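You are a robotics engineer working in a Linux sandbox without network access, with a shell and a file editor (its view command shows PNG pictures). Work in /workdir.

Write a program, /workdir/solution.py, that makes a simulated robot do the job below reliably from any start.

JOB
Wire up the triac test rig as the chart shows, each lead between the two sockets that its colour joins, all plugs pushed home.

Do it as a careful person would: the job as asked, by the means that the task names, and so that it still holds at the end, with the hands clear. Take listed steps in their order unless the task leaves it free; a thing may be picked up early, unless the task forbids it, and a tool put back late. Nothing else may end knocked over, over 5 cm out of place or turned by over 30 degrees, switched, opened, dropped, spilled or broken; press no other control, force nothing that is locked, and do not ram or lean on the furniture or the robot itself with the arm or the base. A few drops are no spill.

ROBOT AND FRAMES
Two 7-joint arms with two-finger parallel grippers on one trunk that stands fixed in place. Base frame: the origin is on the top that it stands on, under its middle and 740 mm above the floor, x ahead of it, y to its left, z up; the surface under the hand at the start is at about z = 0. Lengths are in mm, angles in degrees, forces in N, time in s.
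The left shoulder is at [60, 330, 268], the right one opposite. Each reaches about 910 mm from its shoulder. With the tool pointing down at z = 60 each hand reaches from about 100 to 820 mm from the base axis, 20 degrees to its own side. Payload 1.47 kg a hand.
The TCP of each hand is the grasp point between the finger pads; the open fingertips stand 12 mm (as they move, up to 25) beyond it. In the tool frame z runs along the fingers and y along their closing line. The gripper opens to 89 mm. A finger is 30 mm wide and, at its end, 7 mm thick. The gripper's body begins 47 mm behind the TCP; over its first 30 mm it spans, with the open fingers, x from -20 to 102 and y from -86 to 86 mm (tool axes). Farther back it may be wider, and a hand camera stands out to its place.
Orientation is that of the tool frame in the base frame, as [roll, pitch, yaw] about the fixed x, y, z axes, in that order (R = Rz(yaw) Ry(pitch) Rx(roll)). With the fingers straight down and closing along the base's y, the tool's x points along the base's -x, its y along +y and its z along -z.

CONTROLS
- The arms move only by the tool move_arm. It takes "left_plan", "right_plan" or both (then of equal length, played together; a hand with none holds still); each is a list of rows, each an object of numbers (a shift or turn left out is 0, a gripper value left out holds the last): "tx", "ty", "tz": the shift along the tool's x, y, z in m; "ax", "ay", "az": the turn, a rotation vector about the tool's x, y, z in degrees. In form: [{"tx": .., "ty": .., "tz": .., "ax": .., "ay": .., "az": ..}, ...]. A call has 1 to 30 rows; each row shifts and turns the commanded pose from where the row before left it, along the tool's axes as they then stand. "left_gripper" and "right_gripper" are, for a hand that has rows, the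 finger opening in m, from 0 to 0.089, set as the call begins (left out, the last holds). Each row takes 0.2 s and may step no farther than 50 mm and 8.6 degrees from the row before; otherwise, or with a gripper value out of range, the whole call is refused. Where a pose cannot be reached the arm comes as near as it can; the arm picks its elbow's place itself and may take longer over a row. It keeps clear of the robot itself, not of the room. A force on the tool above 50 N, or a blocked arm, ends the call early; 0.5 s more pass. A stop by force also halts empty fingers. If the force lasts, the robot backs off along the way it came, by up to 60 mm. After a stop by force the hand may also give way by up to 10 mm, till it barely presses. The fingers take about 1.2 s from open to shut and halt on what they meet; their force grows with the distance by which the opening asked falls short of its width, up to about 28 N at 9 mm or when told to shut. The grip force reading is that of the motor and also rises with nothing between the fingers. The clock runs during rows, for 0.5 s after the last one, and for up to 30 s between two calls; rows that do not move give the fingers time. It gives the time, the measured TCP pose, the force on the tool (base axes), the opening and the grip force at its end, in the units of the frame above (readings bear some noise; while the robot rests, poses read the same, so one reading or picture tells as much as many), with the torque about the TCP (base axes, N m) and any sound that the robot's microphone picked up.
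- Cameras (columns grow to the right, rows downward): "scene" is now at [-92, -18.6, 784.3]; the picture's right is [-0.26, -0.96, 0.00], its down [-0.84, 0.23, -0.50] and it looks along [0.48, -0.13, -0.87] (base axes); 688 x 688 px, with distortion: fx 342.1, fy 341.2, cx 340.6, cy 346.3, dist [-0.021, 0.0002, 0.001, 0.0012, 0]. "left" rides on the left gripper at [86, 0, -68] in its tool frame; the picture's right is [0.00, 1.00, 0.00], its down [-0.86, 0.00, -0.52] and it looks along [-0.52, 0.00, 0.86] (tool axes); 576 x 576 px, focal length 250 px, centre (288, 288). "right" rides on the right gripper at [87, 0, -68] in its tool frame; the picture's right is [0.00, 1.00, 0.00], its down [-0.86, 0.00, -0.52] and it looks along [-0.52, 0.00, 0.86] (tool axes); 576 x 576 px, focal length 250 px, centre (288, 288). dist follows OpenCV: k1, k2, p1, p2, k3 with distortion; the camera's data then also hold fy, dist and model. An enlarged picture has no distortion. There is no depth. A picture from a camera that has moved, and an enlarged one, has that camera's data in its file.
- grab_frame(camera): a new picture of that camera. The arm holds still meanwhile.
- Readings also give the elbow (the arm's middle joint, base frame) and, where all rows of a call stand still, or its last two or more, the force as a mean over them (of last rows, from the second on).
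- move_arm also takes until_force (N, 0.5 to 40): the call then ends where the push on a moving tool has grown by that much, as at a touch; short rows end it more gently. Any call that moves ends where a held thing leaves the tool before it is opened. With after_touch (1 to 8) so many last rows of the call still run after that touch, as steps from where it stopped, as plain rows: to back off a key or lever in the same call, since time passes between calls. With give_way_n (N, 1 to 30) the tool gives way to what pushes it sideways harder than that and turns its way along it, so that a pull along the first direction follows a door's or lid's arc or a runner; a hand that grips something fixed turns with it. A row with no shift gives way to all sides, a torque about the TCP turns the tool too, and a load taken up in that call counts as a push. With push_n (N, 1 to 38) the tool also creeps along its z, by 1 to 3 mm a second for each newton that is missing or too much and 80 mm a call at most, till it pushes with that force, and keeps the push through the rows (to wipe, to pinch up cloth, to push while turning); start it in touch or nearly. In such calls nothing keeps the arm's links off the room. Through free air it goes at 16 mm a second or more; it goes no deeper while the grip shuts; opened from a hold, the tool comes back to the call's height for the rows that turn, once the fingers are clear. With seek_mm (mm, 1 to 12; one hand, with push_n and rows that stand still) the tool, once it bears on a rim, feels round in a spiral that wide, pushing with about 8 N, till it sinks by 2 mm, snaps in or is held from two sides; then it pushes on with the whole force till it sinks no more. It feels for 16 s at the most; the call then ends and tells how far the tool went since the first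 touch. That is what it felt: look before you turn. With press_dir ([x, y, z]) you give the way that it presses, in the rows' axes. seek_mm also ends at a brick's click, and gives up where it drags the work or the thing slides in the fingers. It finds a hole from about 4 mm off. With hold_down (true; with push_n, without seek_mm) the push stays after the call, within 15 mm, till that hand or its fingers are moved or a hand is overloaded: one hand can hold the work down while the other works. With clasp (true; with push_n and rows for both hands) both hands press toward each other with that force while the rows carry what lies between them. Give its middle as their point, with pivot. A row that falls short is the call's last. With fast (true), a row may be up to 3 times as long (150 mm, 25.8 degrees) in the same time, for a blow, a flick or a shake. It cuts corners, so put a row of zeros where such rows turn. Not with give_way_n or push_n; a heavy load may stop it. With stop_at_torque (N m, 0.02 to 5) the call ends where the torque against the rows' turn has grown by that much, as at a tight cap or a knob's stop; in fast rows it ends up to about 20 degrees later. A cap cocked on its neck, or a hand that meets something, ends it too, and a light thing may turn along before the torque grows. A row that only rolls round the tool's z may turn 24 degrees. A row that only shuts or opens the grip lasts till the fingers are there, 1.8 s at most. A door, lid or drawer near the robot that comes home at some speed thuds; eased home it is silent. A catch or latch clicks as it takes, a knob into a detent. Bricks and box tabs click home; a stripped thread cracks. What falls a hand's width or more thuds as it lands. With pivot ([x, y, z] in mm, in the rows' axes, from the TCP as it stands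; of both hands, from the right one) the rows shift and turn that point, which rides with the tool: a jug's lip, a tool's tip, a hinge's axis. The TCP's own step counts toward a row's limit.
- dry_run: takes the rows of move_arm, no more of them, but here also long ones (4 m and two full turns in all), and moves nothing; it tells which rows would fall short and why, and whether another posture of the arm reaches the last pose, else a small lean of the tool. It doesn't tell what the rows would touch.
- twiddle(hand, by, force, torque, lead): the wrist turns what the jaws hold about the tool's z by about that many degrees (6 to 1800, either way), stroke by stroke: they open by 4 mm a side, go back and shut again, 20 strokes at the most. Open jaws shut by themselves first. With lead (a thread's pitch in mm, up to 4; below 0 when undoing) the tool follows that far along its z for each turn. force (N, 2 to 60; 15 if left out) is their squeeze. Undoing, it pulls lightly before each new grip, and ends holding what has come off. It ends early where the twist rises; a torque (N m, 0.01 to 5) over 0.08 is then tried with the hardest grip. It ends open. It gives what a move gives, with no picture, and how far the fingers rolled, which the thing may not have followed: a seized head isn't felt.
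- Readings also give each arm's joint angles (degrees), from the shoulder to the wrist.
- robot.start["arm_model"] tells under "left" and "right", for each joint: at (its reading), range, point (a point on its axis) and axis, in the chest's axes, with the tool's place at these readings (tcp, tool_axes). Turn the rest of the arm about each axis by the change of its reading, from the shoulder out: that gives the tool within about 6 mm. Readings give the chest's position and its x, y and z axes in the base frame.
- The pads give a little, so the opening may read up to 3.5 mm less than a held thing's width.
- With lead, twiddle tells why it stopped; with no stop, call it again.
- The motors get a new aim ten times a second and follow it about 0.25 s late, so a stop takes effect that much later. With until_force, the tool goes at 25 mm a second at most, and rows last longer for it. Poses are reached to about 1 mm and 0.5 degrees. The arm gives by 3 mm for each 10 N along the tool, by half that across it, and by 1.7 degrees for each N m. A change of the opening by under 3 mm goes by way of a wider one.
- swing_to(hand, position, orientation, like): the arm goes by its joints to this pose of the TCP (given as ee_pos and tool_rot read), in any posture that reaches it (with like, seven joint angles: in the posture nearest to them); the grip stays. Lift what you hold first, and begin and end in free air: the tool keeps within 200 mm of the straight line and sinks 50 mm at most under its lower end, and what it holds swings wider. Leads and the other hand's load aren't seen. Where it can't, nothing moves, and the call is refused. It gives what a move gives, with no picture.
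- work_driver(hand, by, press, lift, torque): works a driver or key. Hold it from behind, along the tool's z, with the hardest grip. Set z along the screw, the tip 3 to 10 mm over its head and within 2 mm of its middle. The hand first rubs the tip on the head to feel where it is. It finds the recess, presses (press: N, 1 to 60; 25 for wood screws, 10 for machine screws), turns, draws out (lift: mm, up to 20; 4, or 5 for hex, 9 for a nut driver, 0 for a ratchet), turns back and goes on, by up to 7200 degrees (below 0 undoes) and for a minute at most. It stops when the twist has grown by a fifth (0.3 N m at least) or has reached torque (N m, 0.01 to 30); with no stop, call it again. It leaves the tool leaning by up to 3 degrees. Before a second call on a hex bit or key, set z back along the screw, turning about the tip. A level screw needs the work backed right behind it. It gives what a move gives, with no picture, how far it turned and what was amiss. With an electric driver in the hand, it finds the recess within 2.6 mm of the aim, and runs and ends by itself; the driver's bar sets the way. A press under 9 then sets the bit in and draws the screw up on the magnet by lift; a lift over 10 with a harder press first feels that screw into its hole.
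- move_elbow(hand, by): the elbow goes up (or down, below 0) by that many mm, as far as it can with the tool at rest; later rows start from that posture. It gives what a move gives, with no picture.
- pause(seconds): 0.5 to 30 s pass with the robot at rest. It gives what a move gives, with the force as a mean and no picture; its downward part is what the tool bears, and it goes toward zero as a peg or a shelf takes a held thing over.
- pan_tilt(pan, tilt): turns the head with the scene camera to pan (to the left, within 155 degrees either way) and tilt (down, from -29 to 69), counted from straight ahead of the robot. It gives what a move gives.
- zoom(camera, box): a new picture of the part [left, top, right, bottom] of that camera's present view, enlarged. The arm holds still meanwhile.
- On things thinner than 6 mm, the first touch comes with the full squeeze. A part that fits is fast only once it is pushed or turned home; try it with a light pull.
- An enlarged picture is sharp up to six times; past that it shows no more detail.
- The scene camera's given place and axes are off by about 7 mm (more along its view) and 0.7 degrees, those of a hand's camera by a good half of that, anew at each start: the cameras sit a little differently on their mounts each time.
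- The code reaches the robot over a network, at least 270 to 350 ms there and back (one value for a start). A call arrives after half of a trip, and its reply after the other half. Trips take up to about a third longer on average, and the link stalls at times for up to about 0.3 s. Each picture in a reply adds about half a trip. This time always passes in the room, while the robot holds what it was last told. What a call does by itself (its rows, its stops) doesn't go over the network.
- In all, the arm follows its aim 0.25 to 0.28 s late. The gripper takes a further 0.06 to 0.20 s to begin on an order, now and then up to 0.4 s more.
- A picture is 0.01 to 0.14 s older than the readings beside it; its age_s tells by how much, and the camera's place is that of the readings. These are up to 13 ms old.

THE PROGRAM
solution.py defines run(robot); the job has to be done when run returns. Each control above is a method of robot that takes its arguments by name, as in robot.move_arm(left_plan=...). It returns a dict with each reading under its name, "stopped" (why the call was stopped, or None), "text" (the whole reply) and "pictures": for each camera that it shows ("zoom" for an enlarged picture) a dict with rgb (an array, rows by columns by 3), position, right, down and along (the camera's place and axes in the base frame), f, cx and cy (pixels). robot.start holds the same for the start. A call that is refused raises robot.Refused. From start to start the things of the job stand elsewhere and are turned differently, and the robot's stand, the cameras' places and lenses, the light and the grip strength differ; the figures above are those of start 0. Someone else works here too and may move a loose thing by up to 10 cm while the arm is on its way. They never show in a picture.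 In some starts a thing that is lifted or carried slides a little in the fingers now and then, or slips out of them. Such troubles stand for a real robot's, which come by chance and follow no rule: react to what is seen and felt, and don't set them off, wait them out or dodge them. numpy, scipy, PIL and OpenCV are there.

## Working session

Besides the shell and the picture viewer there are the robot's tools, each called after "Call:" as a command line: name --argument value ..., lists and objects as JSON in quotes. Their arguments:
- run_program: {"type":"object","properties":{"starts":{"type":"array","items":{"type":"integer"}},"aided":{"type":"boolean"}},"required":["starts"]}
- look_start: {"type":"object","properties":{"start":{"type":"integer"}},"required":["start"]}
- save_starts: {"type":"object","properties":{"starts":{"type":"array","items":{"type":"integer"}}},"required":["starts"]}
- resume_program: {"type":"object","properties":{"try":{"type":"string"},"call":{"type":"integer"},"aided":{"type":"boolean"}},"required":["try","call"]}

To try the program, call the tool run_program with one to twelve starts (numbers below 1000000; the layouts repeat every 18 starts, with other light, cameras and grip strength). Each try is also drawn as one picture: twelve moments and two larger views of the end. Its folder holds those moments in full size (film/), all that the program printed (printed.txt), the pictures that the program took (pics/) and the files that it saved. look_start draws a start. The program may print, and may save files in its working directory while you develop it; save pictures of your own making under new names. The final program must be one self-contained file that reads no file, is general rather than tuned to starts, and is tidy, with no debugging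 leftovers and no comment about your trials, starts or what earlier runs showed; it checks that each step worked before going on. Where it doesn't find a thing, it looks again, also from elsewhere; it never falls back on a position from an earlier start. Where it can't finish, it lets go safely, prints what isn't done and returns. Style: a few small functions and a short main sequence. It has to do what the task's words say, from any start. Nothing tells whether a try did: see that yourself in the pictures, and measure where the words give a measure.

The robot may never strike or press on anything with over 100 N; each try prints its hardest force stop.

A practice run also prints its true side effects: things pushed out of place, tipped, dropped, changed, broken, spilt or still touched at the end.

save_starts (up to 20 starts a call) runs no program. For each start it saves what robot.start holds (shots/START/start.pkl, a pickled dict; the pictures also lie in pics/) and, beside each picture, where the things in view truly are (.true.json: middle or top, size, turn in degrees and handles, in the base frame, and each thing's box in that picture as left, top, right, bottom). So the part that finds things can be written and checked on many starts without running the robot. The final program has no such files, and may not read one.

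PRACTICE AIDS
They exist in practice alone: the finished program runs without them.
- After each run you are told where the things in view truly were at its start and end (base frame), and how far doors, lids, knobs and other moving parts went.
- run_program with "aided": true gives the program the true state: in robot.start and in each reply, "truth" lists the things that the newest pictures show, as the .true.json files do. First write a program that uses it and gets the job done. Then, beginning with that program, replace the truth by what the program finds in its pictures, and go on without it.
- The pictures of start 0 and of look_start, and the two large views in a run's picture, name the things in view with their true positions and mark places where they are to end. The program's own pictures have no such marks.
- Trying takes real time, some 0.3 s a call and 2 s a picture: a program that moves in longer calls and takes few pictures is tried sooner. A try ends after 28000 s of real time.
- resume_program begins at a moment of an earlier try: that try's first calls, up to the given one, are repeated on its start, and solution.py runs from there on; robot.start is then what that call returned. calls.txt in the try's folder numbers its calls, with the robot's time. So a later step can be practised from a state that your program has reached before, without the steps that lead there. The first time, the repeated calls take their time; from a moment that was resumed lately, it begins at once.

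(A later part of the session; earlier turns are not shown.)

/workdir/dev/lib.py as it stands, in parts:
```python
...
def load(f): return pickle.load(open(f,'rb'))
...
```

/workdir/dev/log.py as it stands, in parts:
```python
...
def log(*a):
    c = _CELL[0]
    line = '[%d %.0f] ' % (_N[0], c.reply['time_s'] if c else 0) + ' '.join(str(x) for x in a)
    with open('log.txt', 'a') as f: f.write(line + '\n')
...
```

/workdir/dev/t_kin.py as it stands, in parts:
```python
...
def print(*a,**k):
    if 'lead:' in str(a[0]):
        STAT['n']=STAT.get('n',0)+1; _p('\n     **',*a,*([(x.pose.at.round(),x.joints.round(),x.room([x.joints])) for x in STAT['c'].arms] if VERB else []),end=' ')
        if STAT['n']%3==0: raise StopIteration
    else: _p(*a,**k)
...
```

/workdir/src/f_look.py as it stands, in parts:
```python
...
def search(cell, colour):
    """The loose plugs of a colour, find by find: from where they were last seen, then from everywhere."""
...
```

```bash
cd /workdir; cat > dev/tr.py <<'EOF'
import sys, pickle, glob, numpy as np
run, col, a, b = sys.argv[1], sys.argv[2], int(sys.argv[3]), int(sys.argv[4])
for f in sorted(glob.glob(f'/workdir/runs/{run}/v*.pkl')):
    n = int(f[-8:-4])
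    if a <= n <= b:
        t = pickle.load(open(f,'rb'))[4] or []
        print(n, [(x['name'][len(col)+1:], x['centre'], x.get('tilt')) for x in t if x['name'].startswith(col)])
EOF
python dev/tr.py 022_start1 black 556 610; python dev/tr.py 022_start9 green 430 480; sed -n '/LEAD green/,/LEAD black/p' runs/022_start9/log.txt | tail -20 | cut -c1-200
```

```text
556 [('lead', [388.0, -25.0, 382.0], None), ('plug', [415.0, -70.0, 465.0], 25), ('plug', [400.0, -16.0, 219.0], 24)]
559 [('lead', [388.0, -25.0, 382.0], None), ('plug', [415.0, -70.0, 465.0], 25), ('plug', [400.0, -16.0, 219.0], 24)]
567 [('lead', [321.0, -59.0, 125.0], None), ('plug', [318.0, -150.0, 85.0], 2), ('plug', [398.0, -5.0, 86.0], 0)]
582 [('lead', [323.0, -60.0, 113.0], None), ('plug', [318.0, -150.0, 85.0], 2), ('plug', [401.0, -5.0, 61.0], 1)]
598 [('lead', [323.0, -62.0, 108.0], None), ('plug', [319.0, -154.0, 58.0], 1), ('plug', [401.0, -5.0, 61.0], 0)]
602 [('lead', [323.0, -62.0, 108.0], None), ('plug', [319.0, -154.0, 58.0], 1), ('plug', [401.0, -5.0, 61.0], 0)]
431 [('lead', [420.0, -18.0, 386.0], None), ('plug', [418.0, -27.0, 220.0], 11), ('plug', [415.0, -72.0, 466.0], 27)]
434 [('lead', [420.0, -18.0, 386.0], None), ('plug', [418.0, -27.0, 220.0], 11), ('plug', [415.0, -72.0, 466.0], 27)]
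437 [('lead', [422.0, -21.0, 384.0], None), ('plug', [419.0, -29.0, 218.0], 11), ('plug', [415.0, -72.0, 466.0], 27)]
445 [('lead', [366.0, -155.0, 158.0], None), ('plug', [323.0, -132.0, 84.0], 1), ('plug', [324.0, -206.0, 85.0], 0)]
453 [('lead', [362.0, -147.0, 146.0], None), ('plug', [323.0, -131.0, 58.0], 0), ('plug', [324.0, -206.0, 85.0], 0)]
467 [('lead', [360.0, -159.0, 140.0], None), ('plug', [323.0, -131.0, 58.0], 0), ('plug', [323.0, -208.0, 59.0], 2)]
471 [('lead', [360.0, -159.0, 140.0], None), ('plug', [323.0, -131.0, 58.0], 0), ('plug', [323.0, -208.0, 59.0], 2)]
477 [('lead', [360.0, -159.0, 140.0], None), ('plug', [323.0, -131.0, 58.0], 0), ('plug', [323.0, -208.0, 59.0], 2)]
480 [('lead', [360.0, -159.0, 140.0], None), ('plug', [323.0, -131.0, 58.0], 0), ('plug', [323.0, -208.0, 59.0], 2)]
[431 979]   hanging [418. -26. 224.] h140 [0.96, 0.95, 0.84] ['0425', '0428', '0431'] err [ 0.2 -1.   0.4] tilt 11/11 yaw 50/52
[431 979]   plan 0.1s None [418. -26. 224.] h50 awk 9
[434 984]   hanging [418. -26. 224.] h50 [0.94, 0.95, 0.92, 0.91] ['0425', '0428', '0431', '0434'] err [0.2 0.4 1. ] tilt 11/11 yaw 50/52
[439 992]   caught pushed 0.0 11.8
[439 992]  PLUGIN
[439 992]   seats 0.7s bow 0 ['[ 323. -130.   62.] h81', '[ 324. -206.   62.] h281']
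[445 1010]   INHAND over left err [ 0.4 -0.4  2. ] tilt 0/1 yaw 81/80 open 11.8 28.0 F [-0.2  0.1 -0.2]
[447 1014]     @feel_for_socket move_ {'until_force': 3} row 4 (left hand): the force on the too [] ('l', array([ 324., -122.,   97.]), array([-0.4, -0.5, -0.5]))
[448 1025]     @_pr move_ {'push_n': 9, 'seek_mm': 8} row 2 (left hand): it sank and bears ag ['touch: [-0.5, -0.7, -7.8]'] ('l', array([ 323., -123.,   85.]), array([ 0.6, -0.7, -0.7]))
[449 1026]     press 9 from [-0.3  0.7 13.3] by [ -0.3  -0.5 -11.8] F [-0.6 -0.8 -0.9]
[450 1028]     @_pr move_ {'push_n': 22, 'give_way_n': 2}  ['heard: snap']
[451 1030]     press 22 from [-0.4  0.5  1.4] by [ 0.3  0.  -2. ] F [0.8 0.  0.3]
[451 1030]   PUSH True [-0.   0.3 -0.6] F [0.8 0.  0.3] open 11.8
[453 1031]   INHAND over right err [ 1.2 -0.4 -0.6] tilt 0/0 yaw 10/11 open 12.1 27.8 F [-0.2 -0.2  0.1]
[455 1034]     @feel_for_socket move_ {'until_force': 3} row 5 (right hand): the force on the to [] ('r', array([ 325., -214.,   93.]), array([ 0.7,  0.1, -0.3]))
[456 1036]     @_pr move_ {'push_n': 22, 'give_way_n': 2}  ['heard: snap']
[457 1037]     press 22 from [-0.1 -0.3  9.9] by [  0.1  -0.5 -10.6] F [-0.4 -0.4  1.3]
[457 1037]   PUSH True [-0.1 -0.5 -0.6] F [-0.4 -0.4  1.3] open 12.1
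[472 1087] CHECK 3.2s 1:-0.8(0.3,-0.1|0.85,0.92|0.0) 2:0.0(1.0,-0.6|0.60,0.75|0.0) 4:1.0(-0.5,-0.0|0.73,0.96|0.0) 5:-0.2(-0.1,-0.0|0.79,0.91|0.0) 6:1.8(-1.5,-0.4|0.94,0.89|0.0) 7:0.1(-0.2,-0.1|0.88,0.
[472 1087] LEAD black [1, 2, 4, 5, 6, 7, 8, 9]
```

```bash
cd /workdir; grep -h "PUSH" runs/022_start*/log.txt | grep -c True; grep -h "press 22" runs/022_start*/log.txt | wc -l; for k in 0 1 6 8 9 10 11 12 13 16 17; do awk -v k=$k '/LEAD/{c=$4} /INHAND over/{n=0; s=$5} /press 22/{n++} /PUSH/{if (n>1) print k, c, s, n, $0}' runs/022_start$k/log.txt; done | cut -c1-140
```

```text
126
155
0 yellow right 4 [214 467]   PUSH False [-0.4 -1.4 11.4] F [-0.3  0.1  1.1] open 12.0
1 black left 3 [580 1357]   PUSH True [1.8 0.5 1.8] F [-1.6  1.9  4.8] open 11.9
8 green right 4 [402 933]   PUSH False [ 1.4  0.3 -0.6] F [-0.7  0.   1. ] open 12.3
```

```bash
cd /workdir; cat dev/h.py dev/v.py; python dev/v.py 022_start1 2 760 598 602 567 582
```

```text
# h.py run cols size start:callno ... (head pictures; callno 'e' = last)
import sys,cv2,numpy as np,glob,os
run=sys.argv[1]; cols=int(sys.argv[2]); size=int(sys.argv[3]); ims=[]
if os.path.exists('/tmp/a.png'): os.remove('/tmp/a.png')
for t in sys.argv[4:]:
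    k,t=t.split(':'); fs=sorted(glob.glob(f'/workdir/runs/{run}_start{k}/h[0-9]*.png'))
    sel=[fs[-1]] if t=='e' else [f for f in fs if t in f.split('/')[-1]] if not t.isdigit() else [next((f for f in fs if int(f.split('/')[-1][1:5])>=int(t)),fs[-1])]
    for f in sel:
        im=cv2.imread(f); n=im.shape[0]; im=cv2.resize(im[n//8:-n//8,n//8:-n//8],(size,size),interpolation=cv2.INTER_AREA); im=cv2.convertScaleAbs(im,alpha=1.3); cv2.putText(im,k+':'+f.split('/')[-1][1:-4],(4,18),0,.6,(0,0,255),2); ims.append(im)
while len(ims)%cols: ims.append(ims[0]*0)
cv2.imwrite('/tmp/a.png',np.vstack([np.hstack(ims[i:i+cols]) for i in range(0,len(ims),cols)]))
import sys,cv2,numpy as np,glob,os
run=sys.argv[1]; cols=int(sys.argv[2]); size=int(sys.argv[3]); ims=[]
if os.path.exists('/tmp/a.png'): os.remove('/tmp/a.png')
for t in sys.argv[4:]:
    r=run
    if ':' in t: r,t=t.split(':'); r=run.split('_')[0]+'_start'+r
    fs=sorted(glob.glob(f'/workdir/runs/{r}/v[0-9]*.png')); f=next((f for f in fs if int(f[-8:-4])>=int(t)),fs[-1])
    im=cv2.resize(cv2.imread(f),(size,size),interpolation=cv2.INTER_AREA); cv2.putText(im,r.split('t')[-1]+':'+str(int(f[-8:-4])),(4,18),0,.6,(0,0,255),2); ims.append(im)
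while len(ims)%cols: ims.append(ims[0]*0)
cv2.imwrite('/tmp/a.png',np.vstack([np.hstack(ims[i:i+cols]) for i in range(0,len(ims),cols)]))
```

View /tmp/a.png

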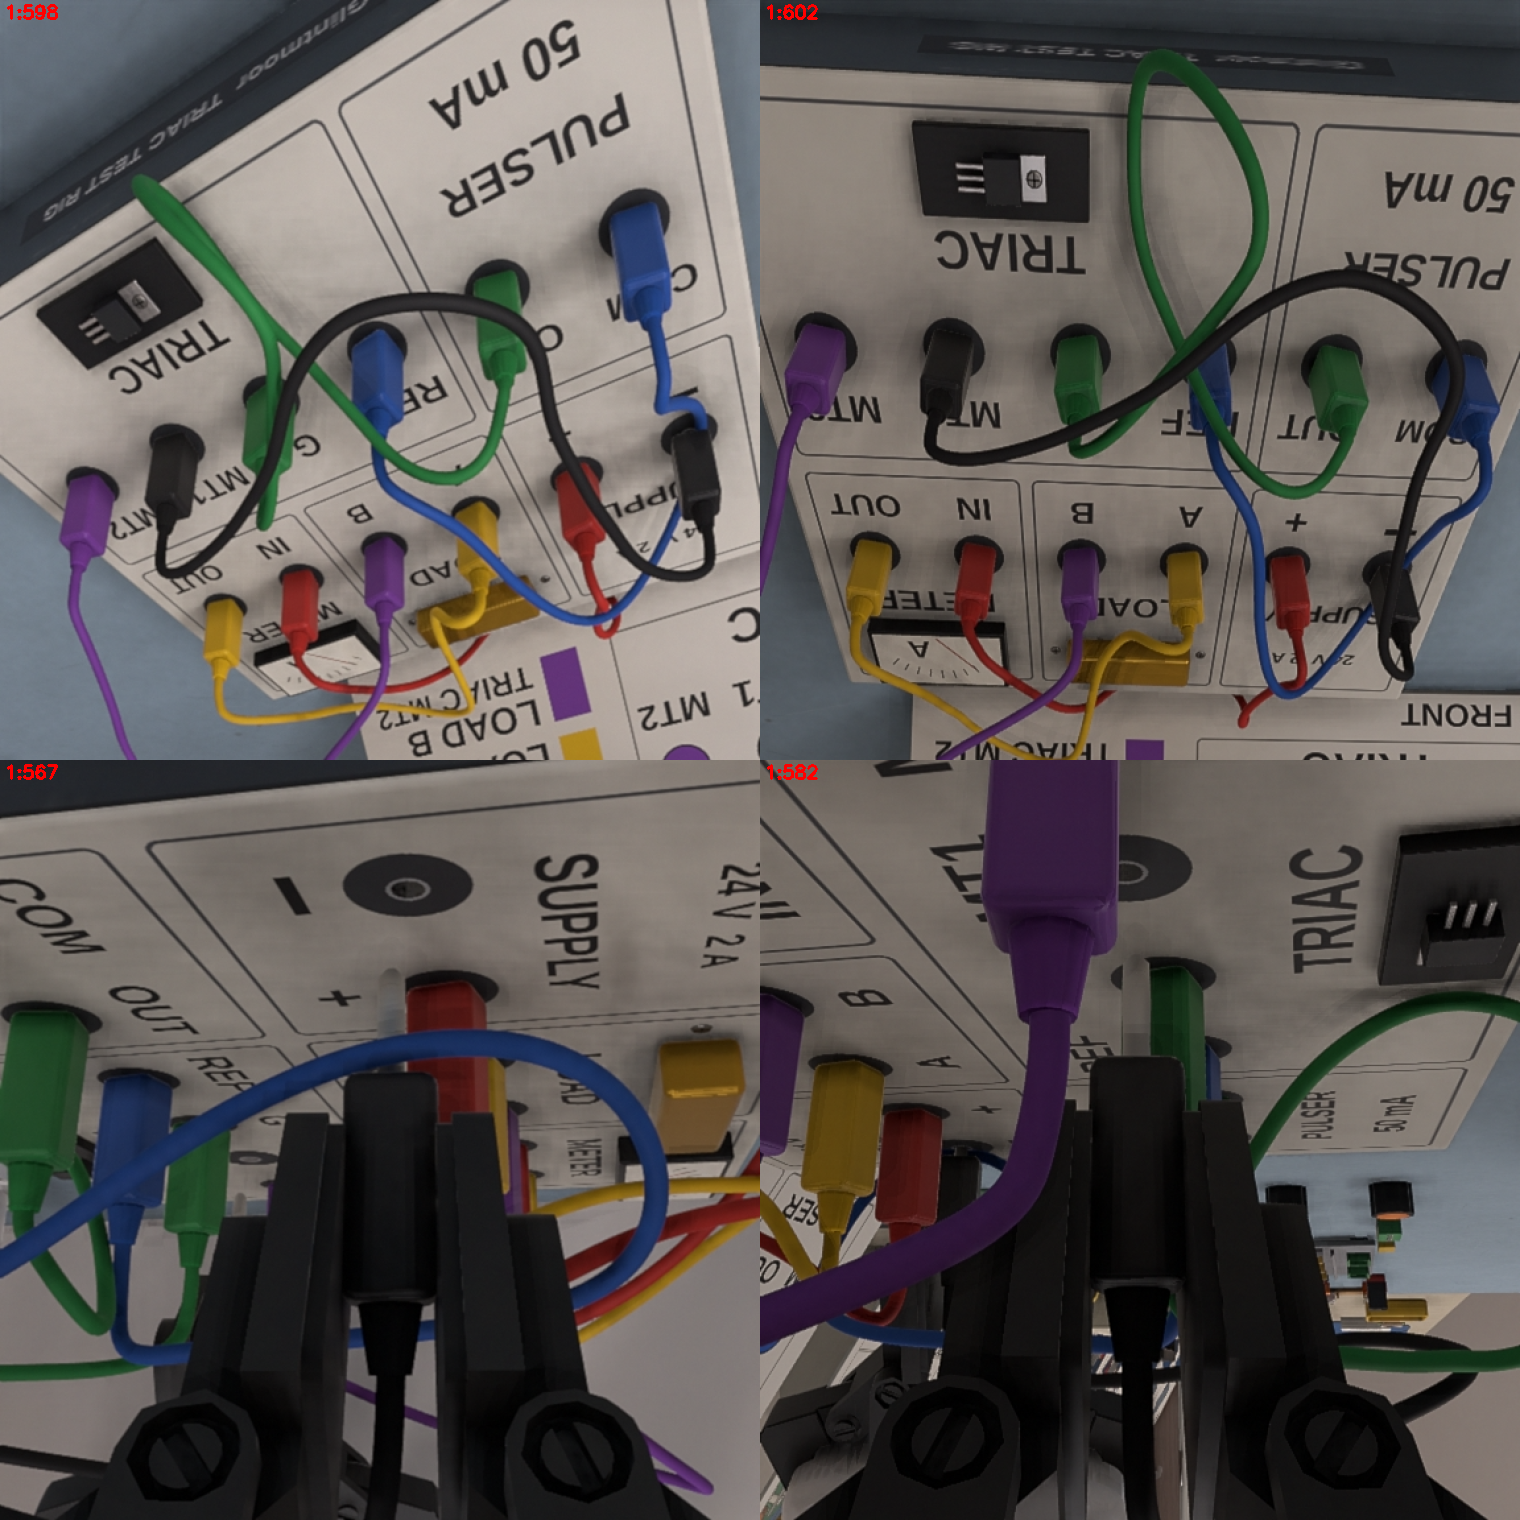

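```bash
cd /workdir; cat > /tmp/p.py <<'EOF'
import re,glob,numpy as np
rows=[]
for f in sorted(glob.glob('runs/022_start*/log.txt')):
    k=f.split('start')[1].split('/')[0]; col=None
    for l in open(f):
        if 'LEAD' in l: col=l.split()[3]
        m=re.search(r'INHAND over (\w+) (err \[([^\]]*)\] tilt (\d+)/(\d+))?',l)
        if m: side=m[1]; err=np.array(m[3].split(),float) if m[2] else np.full(3,np.nan); n=0; pr=[]
        m=re.search(r'press (\d+) from \[([^\]]*)\] by \[([^\]]*)\]',l)
        if m: pr.append((int(m[1]),float(m[2].split()[2]),float(m[3].split()[2])))
        m=re.search(r'\[(\d+) \d+\]\s+PUSH (\w+) \[([^\]]*)\] F \[([^\]]*)\]',l)
        if m: rows.append((k,col,side,m[1],m[2],float(m[3].split()[2]),err[0],float(m[4].split()[2]),pr))
z=np.array([r[5] for r in rows]); print(np.percentile(z,[0,5,25,50,75,95,100]))
e=np.array([r[6] for r in rows]); print(np.nanpercentile(e,[0,5,25,50,75,95,100]))
print(np.nanpercentile(z-e,[0,5,25,50,75,95,100]))
for r in sorted(rows,key=lambda r:-r[5])[:14]: print(r)
for r in sorted(rows,key=lambda r:r[5])[:6]: print(r)
EOF
python /tmp/p.py; python dev/v.py 022_start9 3 620 9:453 9:467 9:471 0:201 0:216 0:217 8:389 8:404 8:405
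```

```text
[-4.2   -3.265 -2.1   -1.35  -0.6    0.895 11.4  ]
[-2.8   -0.9    0.625  1.3    2.1    3.2    4.3  ]
[-8.5   -6.465 -4.25  -2.65  -1.225  1.765  7.2  ]
('0', 'yellow', 'right', '214', 'False', 11.4, np.float64(4.2), 1.1, [(22, 11.9, -0.2), (22, 12.1, -0.4), (22, 11.8, -0.2), (22, 11.5, -0.1)])
('6', 'yellow', 'right', '222', 'True', 2.0, np.float64(-2.8), 0.2, [(9, 12.6, -9.0), (22, 3.8, -2.0)])
('6', 'blue', 'right', '313', 'True', 1.9, np.float64(-1.7), 0.2, [(9, 17.0, -9.9), (22, 7.0, -5.2)])
('1', 'black', 'left', '580', 'True', 1.8, np.float64(0.6), 4.8, [(9, 14.3, -10.4), (22, 3.9, -2.9), (22, 1.1, -0.1), (22, 1.3, 0.5)])
('11', 'blue', 'left', '382', 'True', 1.8, np.float64(-2.0), 0.7, [(9, 16.0, -13.1), (22, 3.0, -1.2)])
('16', 'red', 'right', '167', 'True', 1.1, np.float64(-0.9), 0.3, [(9, 17.0, -11.0), (22, 6.0, -5.0)])
('0', 'green', 'right', '446', 'True', 1.0, np.float64(-0.9), -0.4, [(9, 16.8, -11.1), (22, 6.2, -5.3)])
('9', 'red', 'right', '167', 'True', 0.7, np.float64(-0.9), 1.1, [(9, 16.0, -10.4), (22, 5.6, -5.0)])
('16', 'black', 'right', '707', 'True', 0.6, np.float64(-1.0), 1.5, [(9, 16.1, -10.9), (22, 5.2, -4.6)])
('16', 'yellow', 'right', '260', 'True', 0.5, np.float64(-0.9), 0.9, [(9, 16.2, -10.8), (22, 5.4, -5.0)])
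('0', 'blue', 'left', '349', 'True', 0.1, np.float64(0.1), 0.0, [(22, 11.9, -11.8)])
('13', 'green', 'left', '660', 'True', 0.1, np.float64(0.3), -0.5, [(9, 15.0, -9.6), (22, 5.4, -5.3)])
('16', 'green', 'right', '487', 'True', 0.1, np.float64(0.1), 1.9, [(9, 14.6, -12.2), (22, 2.8, -2.8)])
('6', 'red', 'left', '109', 'True', 0.1, np.float64(-0.2), -0.5, [(22, 9.6, -9.5)])
('17', 'blue', 'right', '323', 'True', -4.2, np.float64(4.3), 0.5, [(22, 11.1, -15.3)])
('1', 'red', 'right', '117', 'True', -3.6, np.float64(3.0), 1.1, [(22, 11.1, -14.7)])
('13', 'yellow', 'right', '222', 'True', -3.6, np.float64(3.7), 0.7, [(22, 11.2, -14.8)])
('1', 'yellow', 'right', '221', 'True', -3.4, np.float64(3.2), 1.7, [(9, 12.2, -11.3), (22, 0.9, -4.3)])
('1', 'purple', 'right', '490', 'True', -3.4, np.float64(nan), 1.0, [(9, 12.3, -11.2), (22, 1.1, -4.5)])
('13', 'green', 'right', '401', 'True', -3.3, np.float64(3.5), 1.6, [(9, 12.5, -12.6), (22, -0.2, -3.2)])
```

View /tmp/a.png

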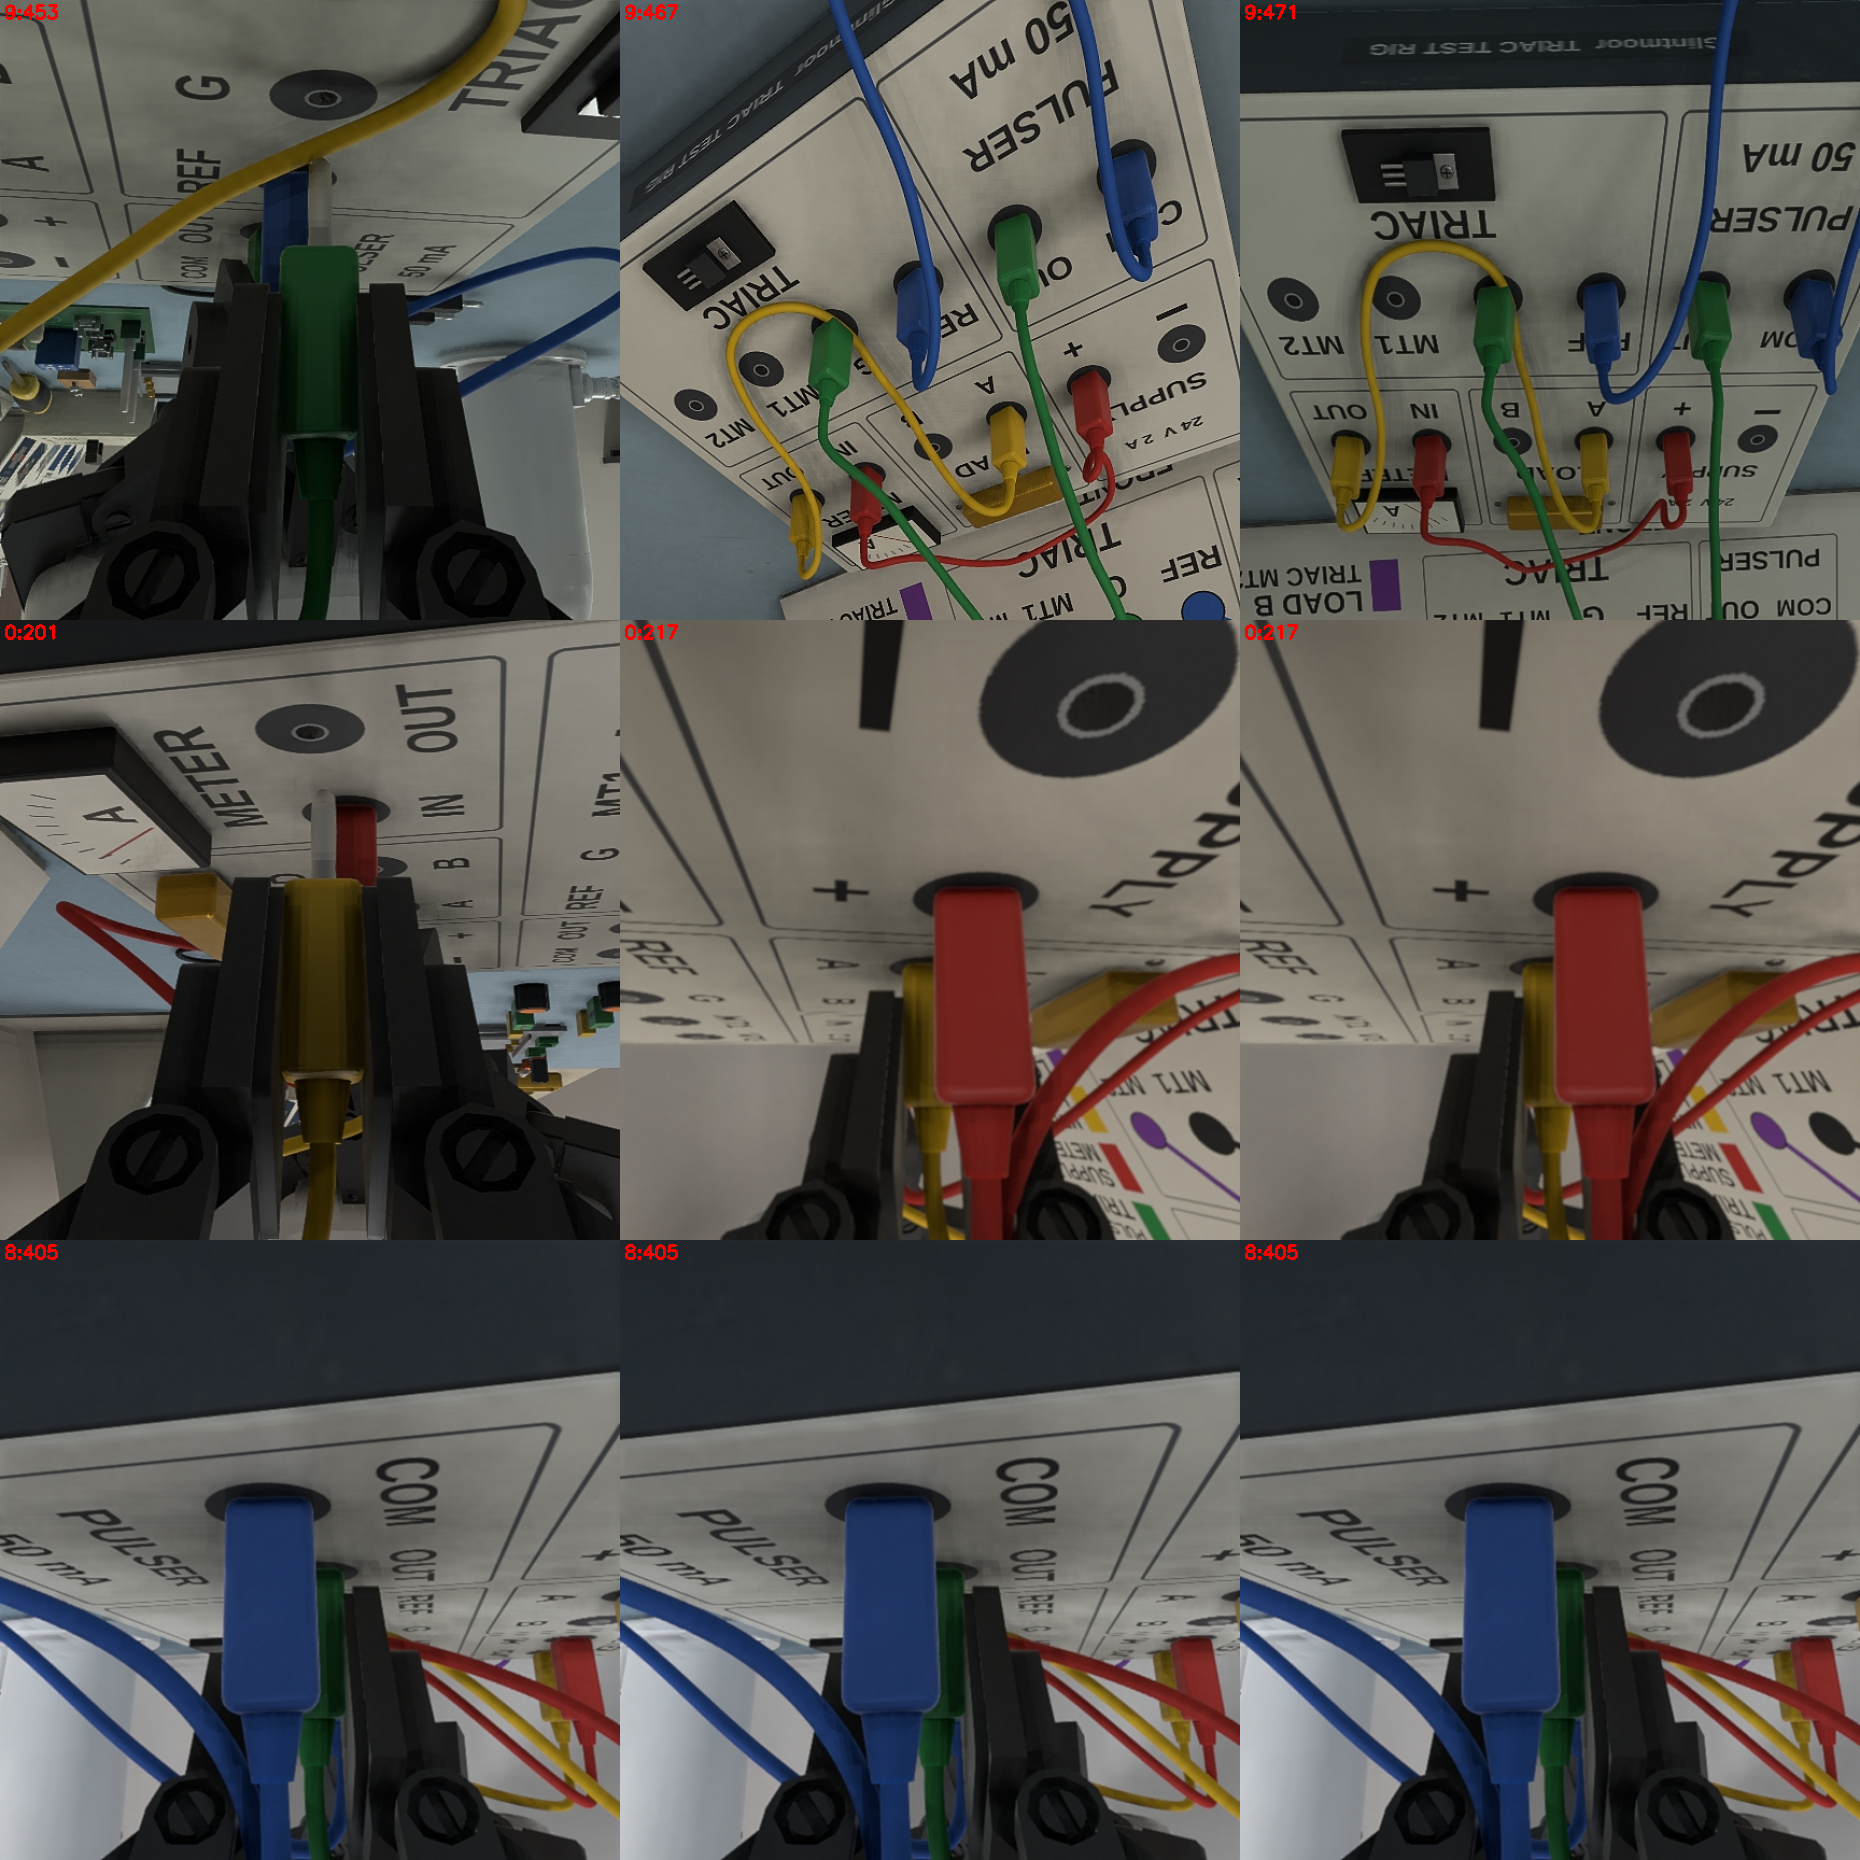

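```bash
cd /workdir; sed -n '/LEAD red/,$p' runs/022_start15/log.txt | cut -c1-250; sed -n '/LEAD yellow/,/PUTASIDE/p' runs/022_start11/log.txt | head -16| cut -c1-250;  sed -n '/LEAD purple/,$p' runs/022_start11/log.txt | head -12| cut -c1-250; sed -n '/LEAD purple/,$p' runs/022_start0/log.txt | head -14| cut -c1-250;  python dev/v.py 022_start15 4 480 15:43 15:46 15:50 8:407 11:205 11:209 11:214 11:217 11:746 11:750 0:714 0:718
```

```text
[39 77] LEAD red []
[40 77]   glance [ 165.8 -360.3    0. ]
[46 94]   plug red [ 167. -360.    6.] h218 crowd 0.00 ['0043', '0046'] err [-0.5  0.1  0. ] tilt 90/90 yaw 38/39
[46 94]   plug red [ 190. -390.    6.] h218 crowd 0.00 ['0043', '0046'] err [-0.3 -0.4  0. ] tilt 90/90 yaw 38/39
[46 94]   PICK 6.3s right 55 ('[ 190. -390.    6.] h218', 'toolz', [0.35, -0.24, -0.91], 'shift 0 open 40', 'q', array([-45., -39.,  32., 153.,   8.,  85., 150.]))
[51 109]   plug red [ 190. -390.    6.] h218 crowd 0.00 ['0043', '0046', '0051'] err [-0.3 -0.1  0. ] tilt 90/90 yaw 38/39
[54 116]   gripped 13.8 21.2 F [2.9 2.8 5.2]
[54 116]  CATCH left
[55 117]     @hoist move_ {'until_force': 20} row 1: the simulation cannot go on; the [] ('r', array([-1220.,  2780.,   840.]), array([ 7.1e+08, -1.8e+09,  7.0e+08]))
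[55 117] PRINT The red lead: the lead is caught or has slipped. 
[185 396] LEAD yellow [1, 4]
[186 396]   glance [ 211.8 -290.6    0. ]
[192 408]   plug yellow [ 194. -327.    6.] h153 crowd 0.00 ['0189', '0192'] err [0.3 0.8 0. ] tilt 90/90 yaw 63/63
[192 408]   plug yellow [ 212. -291.    6.] h156 crowd 0.06 ['0189', '0192'] err [-0.2  0.5  0. ] tilt 90/90 yaw 66/66
[192 408]   PICK 0.7s right 78 ('[ 194. -327.    6.] h153', 'toolz', [0.42, 0.0, -0.91], 'shift 0 open 26', 'q', array([-51., -43.,  33., 154.,  20.,  91.,  -8.]))
[197 420]   plug yellow [ 194. -327.    6.] h153 crowd 0.00 ['0189', '0192', '0197'] err [0.2 0.5 0. ] tilt 90/90 yaw 63/63
[200 426]   gripped 12.0 27.4 F [ 0.   1.  -0.5]
[200 426]  CATCH left
[209 464] PRINT The yellow lead: no plug is seen hanging. 
[210 466]  CATCH left
[219 485] PRINT The yellow lead: no plug is seen hanging. 
[220 488]  CATCH left
[229 507] PRINT The yellow lead: no plug is seen hanging. 
[230 509]  CATCH left
[239 529] PRINT The yellow lead: no plug is seen hanging. 
[240 532]  CATCH left
[722 1676] LEAD purple [6, 7, 8, 9]
[723 1676]   glance [ 235.3 -411.1    0. ]
[726 1683]   glance [286.  146.9   0. ]
[733 1696]   plug purple [343. 158.   6.] h4 crowd 0.37 ['0730', '0733'] no truth
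[733 1696]   plug purple [344. 140.   6.] h354 crowd 0.42 ['0730', '0733'] no truth
[733 1696]   settle none purple [279. 144.   6.] h3 ['0730', '0733']
[733 1696]   settle none purple [270. 141.   8.] h181 ['0730', '0733']
[733 1696]   PICK 0.5s left 38 ('[343. 158.   6.] h4', 'toolz', [0.0, 0.0, -1.0], 'shift -18 open 41', 'q', array([ 38., -28.,  -4., 150.,  -2.,  58.,  20.]))
[738 1709]   plug purple [343. 157.   6.] h5 crowd 0.35 ['0730', '0733', '0738'] no truth
[741 1719]   gripped 23.4 28.3 F [ 0.  -0.6  0. ]
[741 1719]  CATCH right
[750 1752] PRINT The purple lead: no plug is seen hanging. 
[693 1680] LEAD purple [1, 2, 4, 6, 7, 8, 9]
[694 1680]   glance [ 274. -514.    0.]
[700 1693]   plug purple [ 271. -509.    6.] h270 crowd 0.15 ['0697', '0700'] no truth
[700 1693]   plug purple [ 250. -502.    6.] h238 crowd 0.19 ['0697', '0700'] no truth
[700 1693]   PICK 0.2s right 16 ('[ 271. -509.    6.] h270', 'toolz', [0.4, -0.14, -0.91], 'shift -18 open 41', 'q', array([ -9., -40.,   3., 160., -25.,  68., -67.]))
[706 1709]   plug purple [ 271. -509.    8.] h270 crowd 0.14 ['0697', '0700', '0706'] no truth
[709 1716]   gripped 2.9 27.9 F [0.  0.2 0.8]
[709 1716]  CATCH left
[718 1753] PRINT The purple lead: no plug is seen hanging. 
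[720 1756]     @let_go move_ {'right_gripper': 0.036}  ['heard: thud']
[721 1756]   glance [ 270.5 -510.     0. ]
[725 1770]   glance [ 280. -412.    0.]
[728 1775]   glance [ 480. -412.    0.]
[735 1796]   settle none purple [ 559. -346.   40.] h188 ['0732', '0735']
```

View /tmp/a.png

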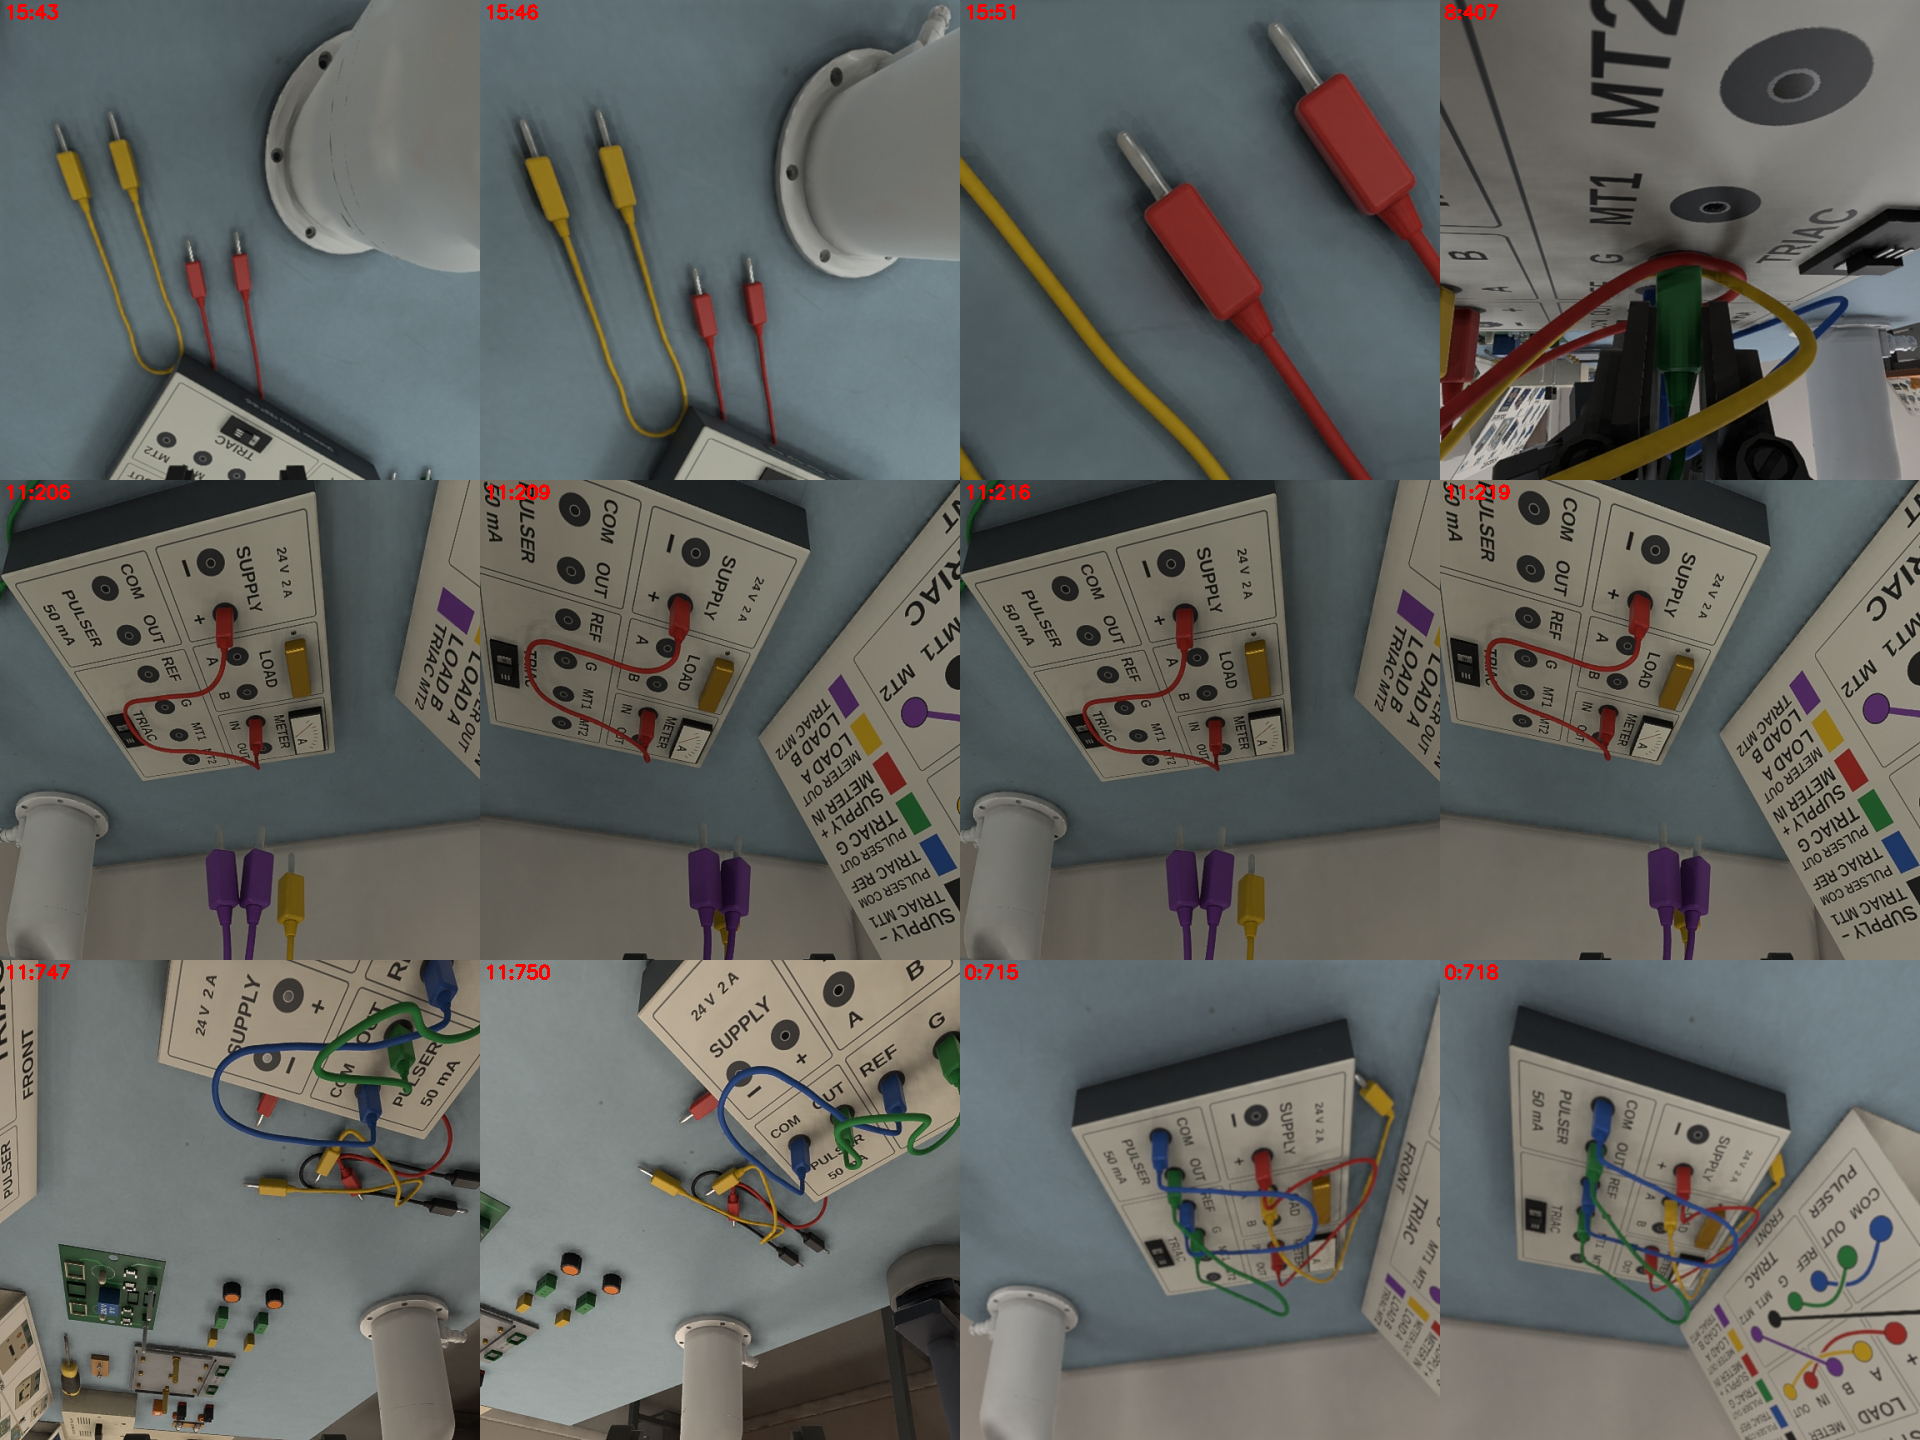

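```bash
cd /workdir; sed -n '/LEAD red/,/gripped/p' runs/022_start11/log.txt | cut -c1-200 | head; python dev/v.py 022_start11 3 560 11:50 11:189 11:197 0:697 0:700 0:706 11:730 11:738; ls runs/022_start11/film
```

```text
[46 84] LEAD red []
[47 84]   glance [ 179.3 -183.6    0. ]
[54 105]   plug red [ 167. -220.    6.] h161 crowd 0.00 ['0051', '0054'] err [0.4 0.1 0. ] tilt 90/90 yaw 71/70
[54 105]   plug red [ 180. -184.    6.] h160 crowd 0.00 ['0051', '0054'] err [-0.4 -0.   0. ] tilt 90/90 yaw 70/70
[55 111]   PICK 0.9s right 53 ('[ 180. -184.    6.] h160', 'toolz', [0.42, 0.0, -0.91], 'shift 0 open 26', 'q', array([  -7.,  -38.,   25.,  154.,   27.,   86., -159.]))
[60 122]   plug red [ 180. -184.    6.] h160 crowd 0.00 ['0051', '0054', '0060'] err [-0.3 -0.   0. ] tilt 90/90 yaw 70/70
[63 129]   gripped 12.2 27.5 F [ 0.2 -0.6  0.3]
[426 1025] LEAD red [4, 6, 8]
[426 1025]  MEND red
[431 1043]   DRAWOUT
00_0s.png
01_55s.png
02_99s.png
03_183s.png
04_260s.png
05_419s.png
06_590s.png
07_883s.png
08_1037s.png
09_1276s.png
10_1506s.png
11_1803s.png
```

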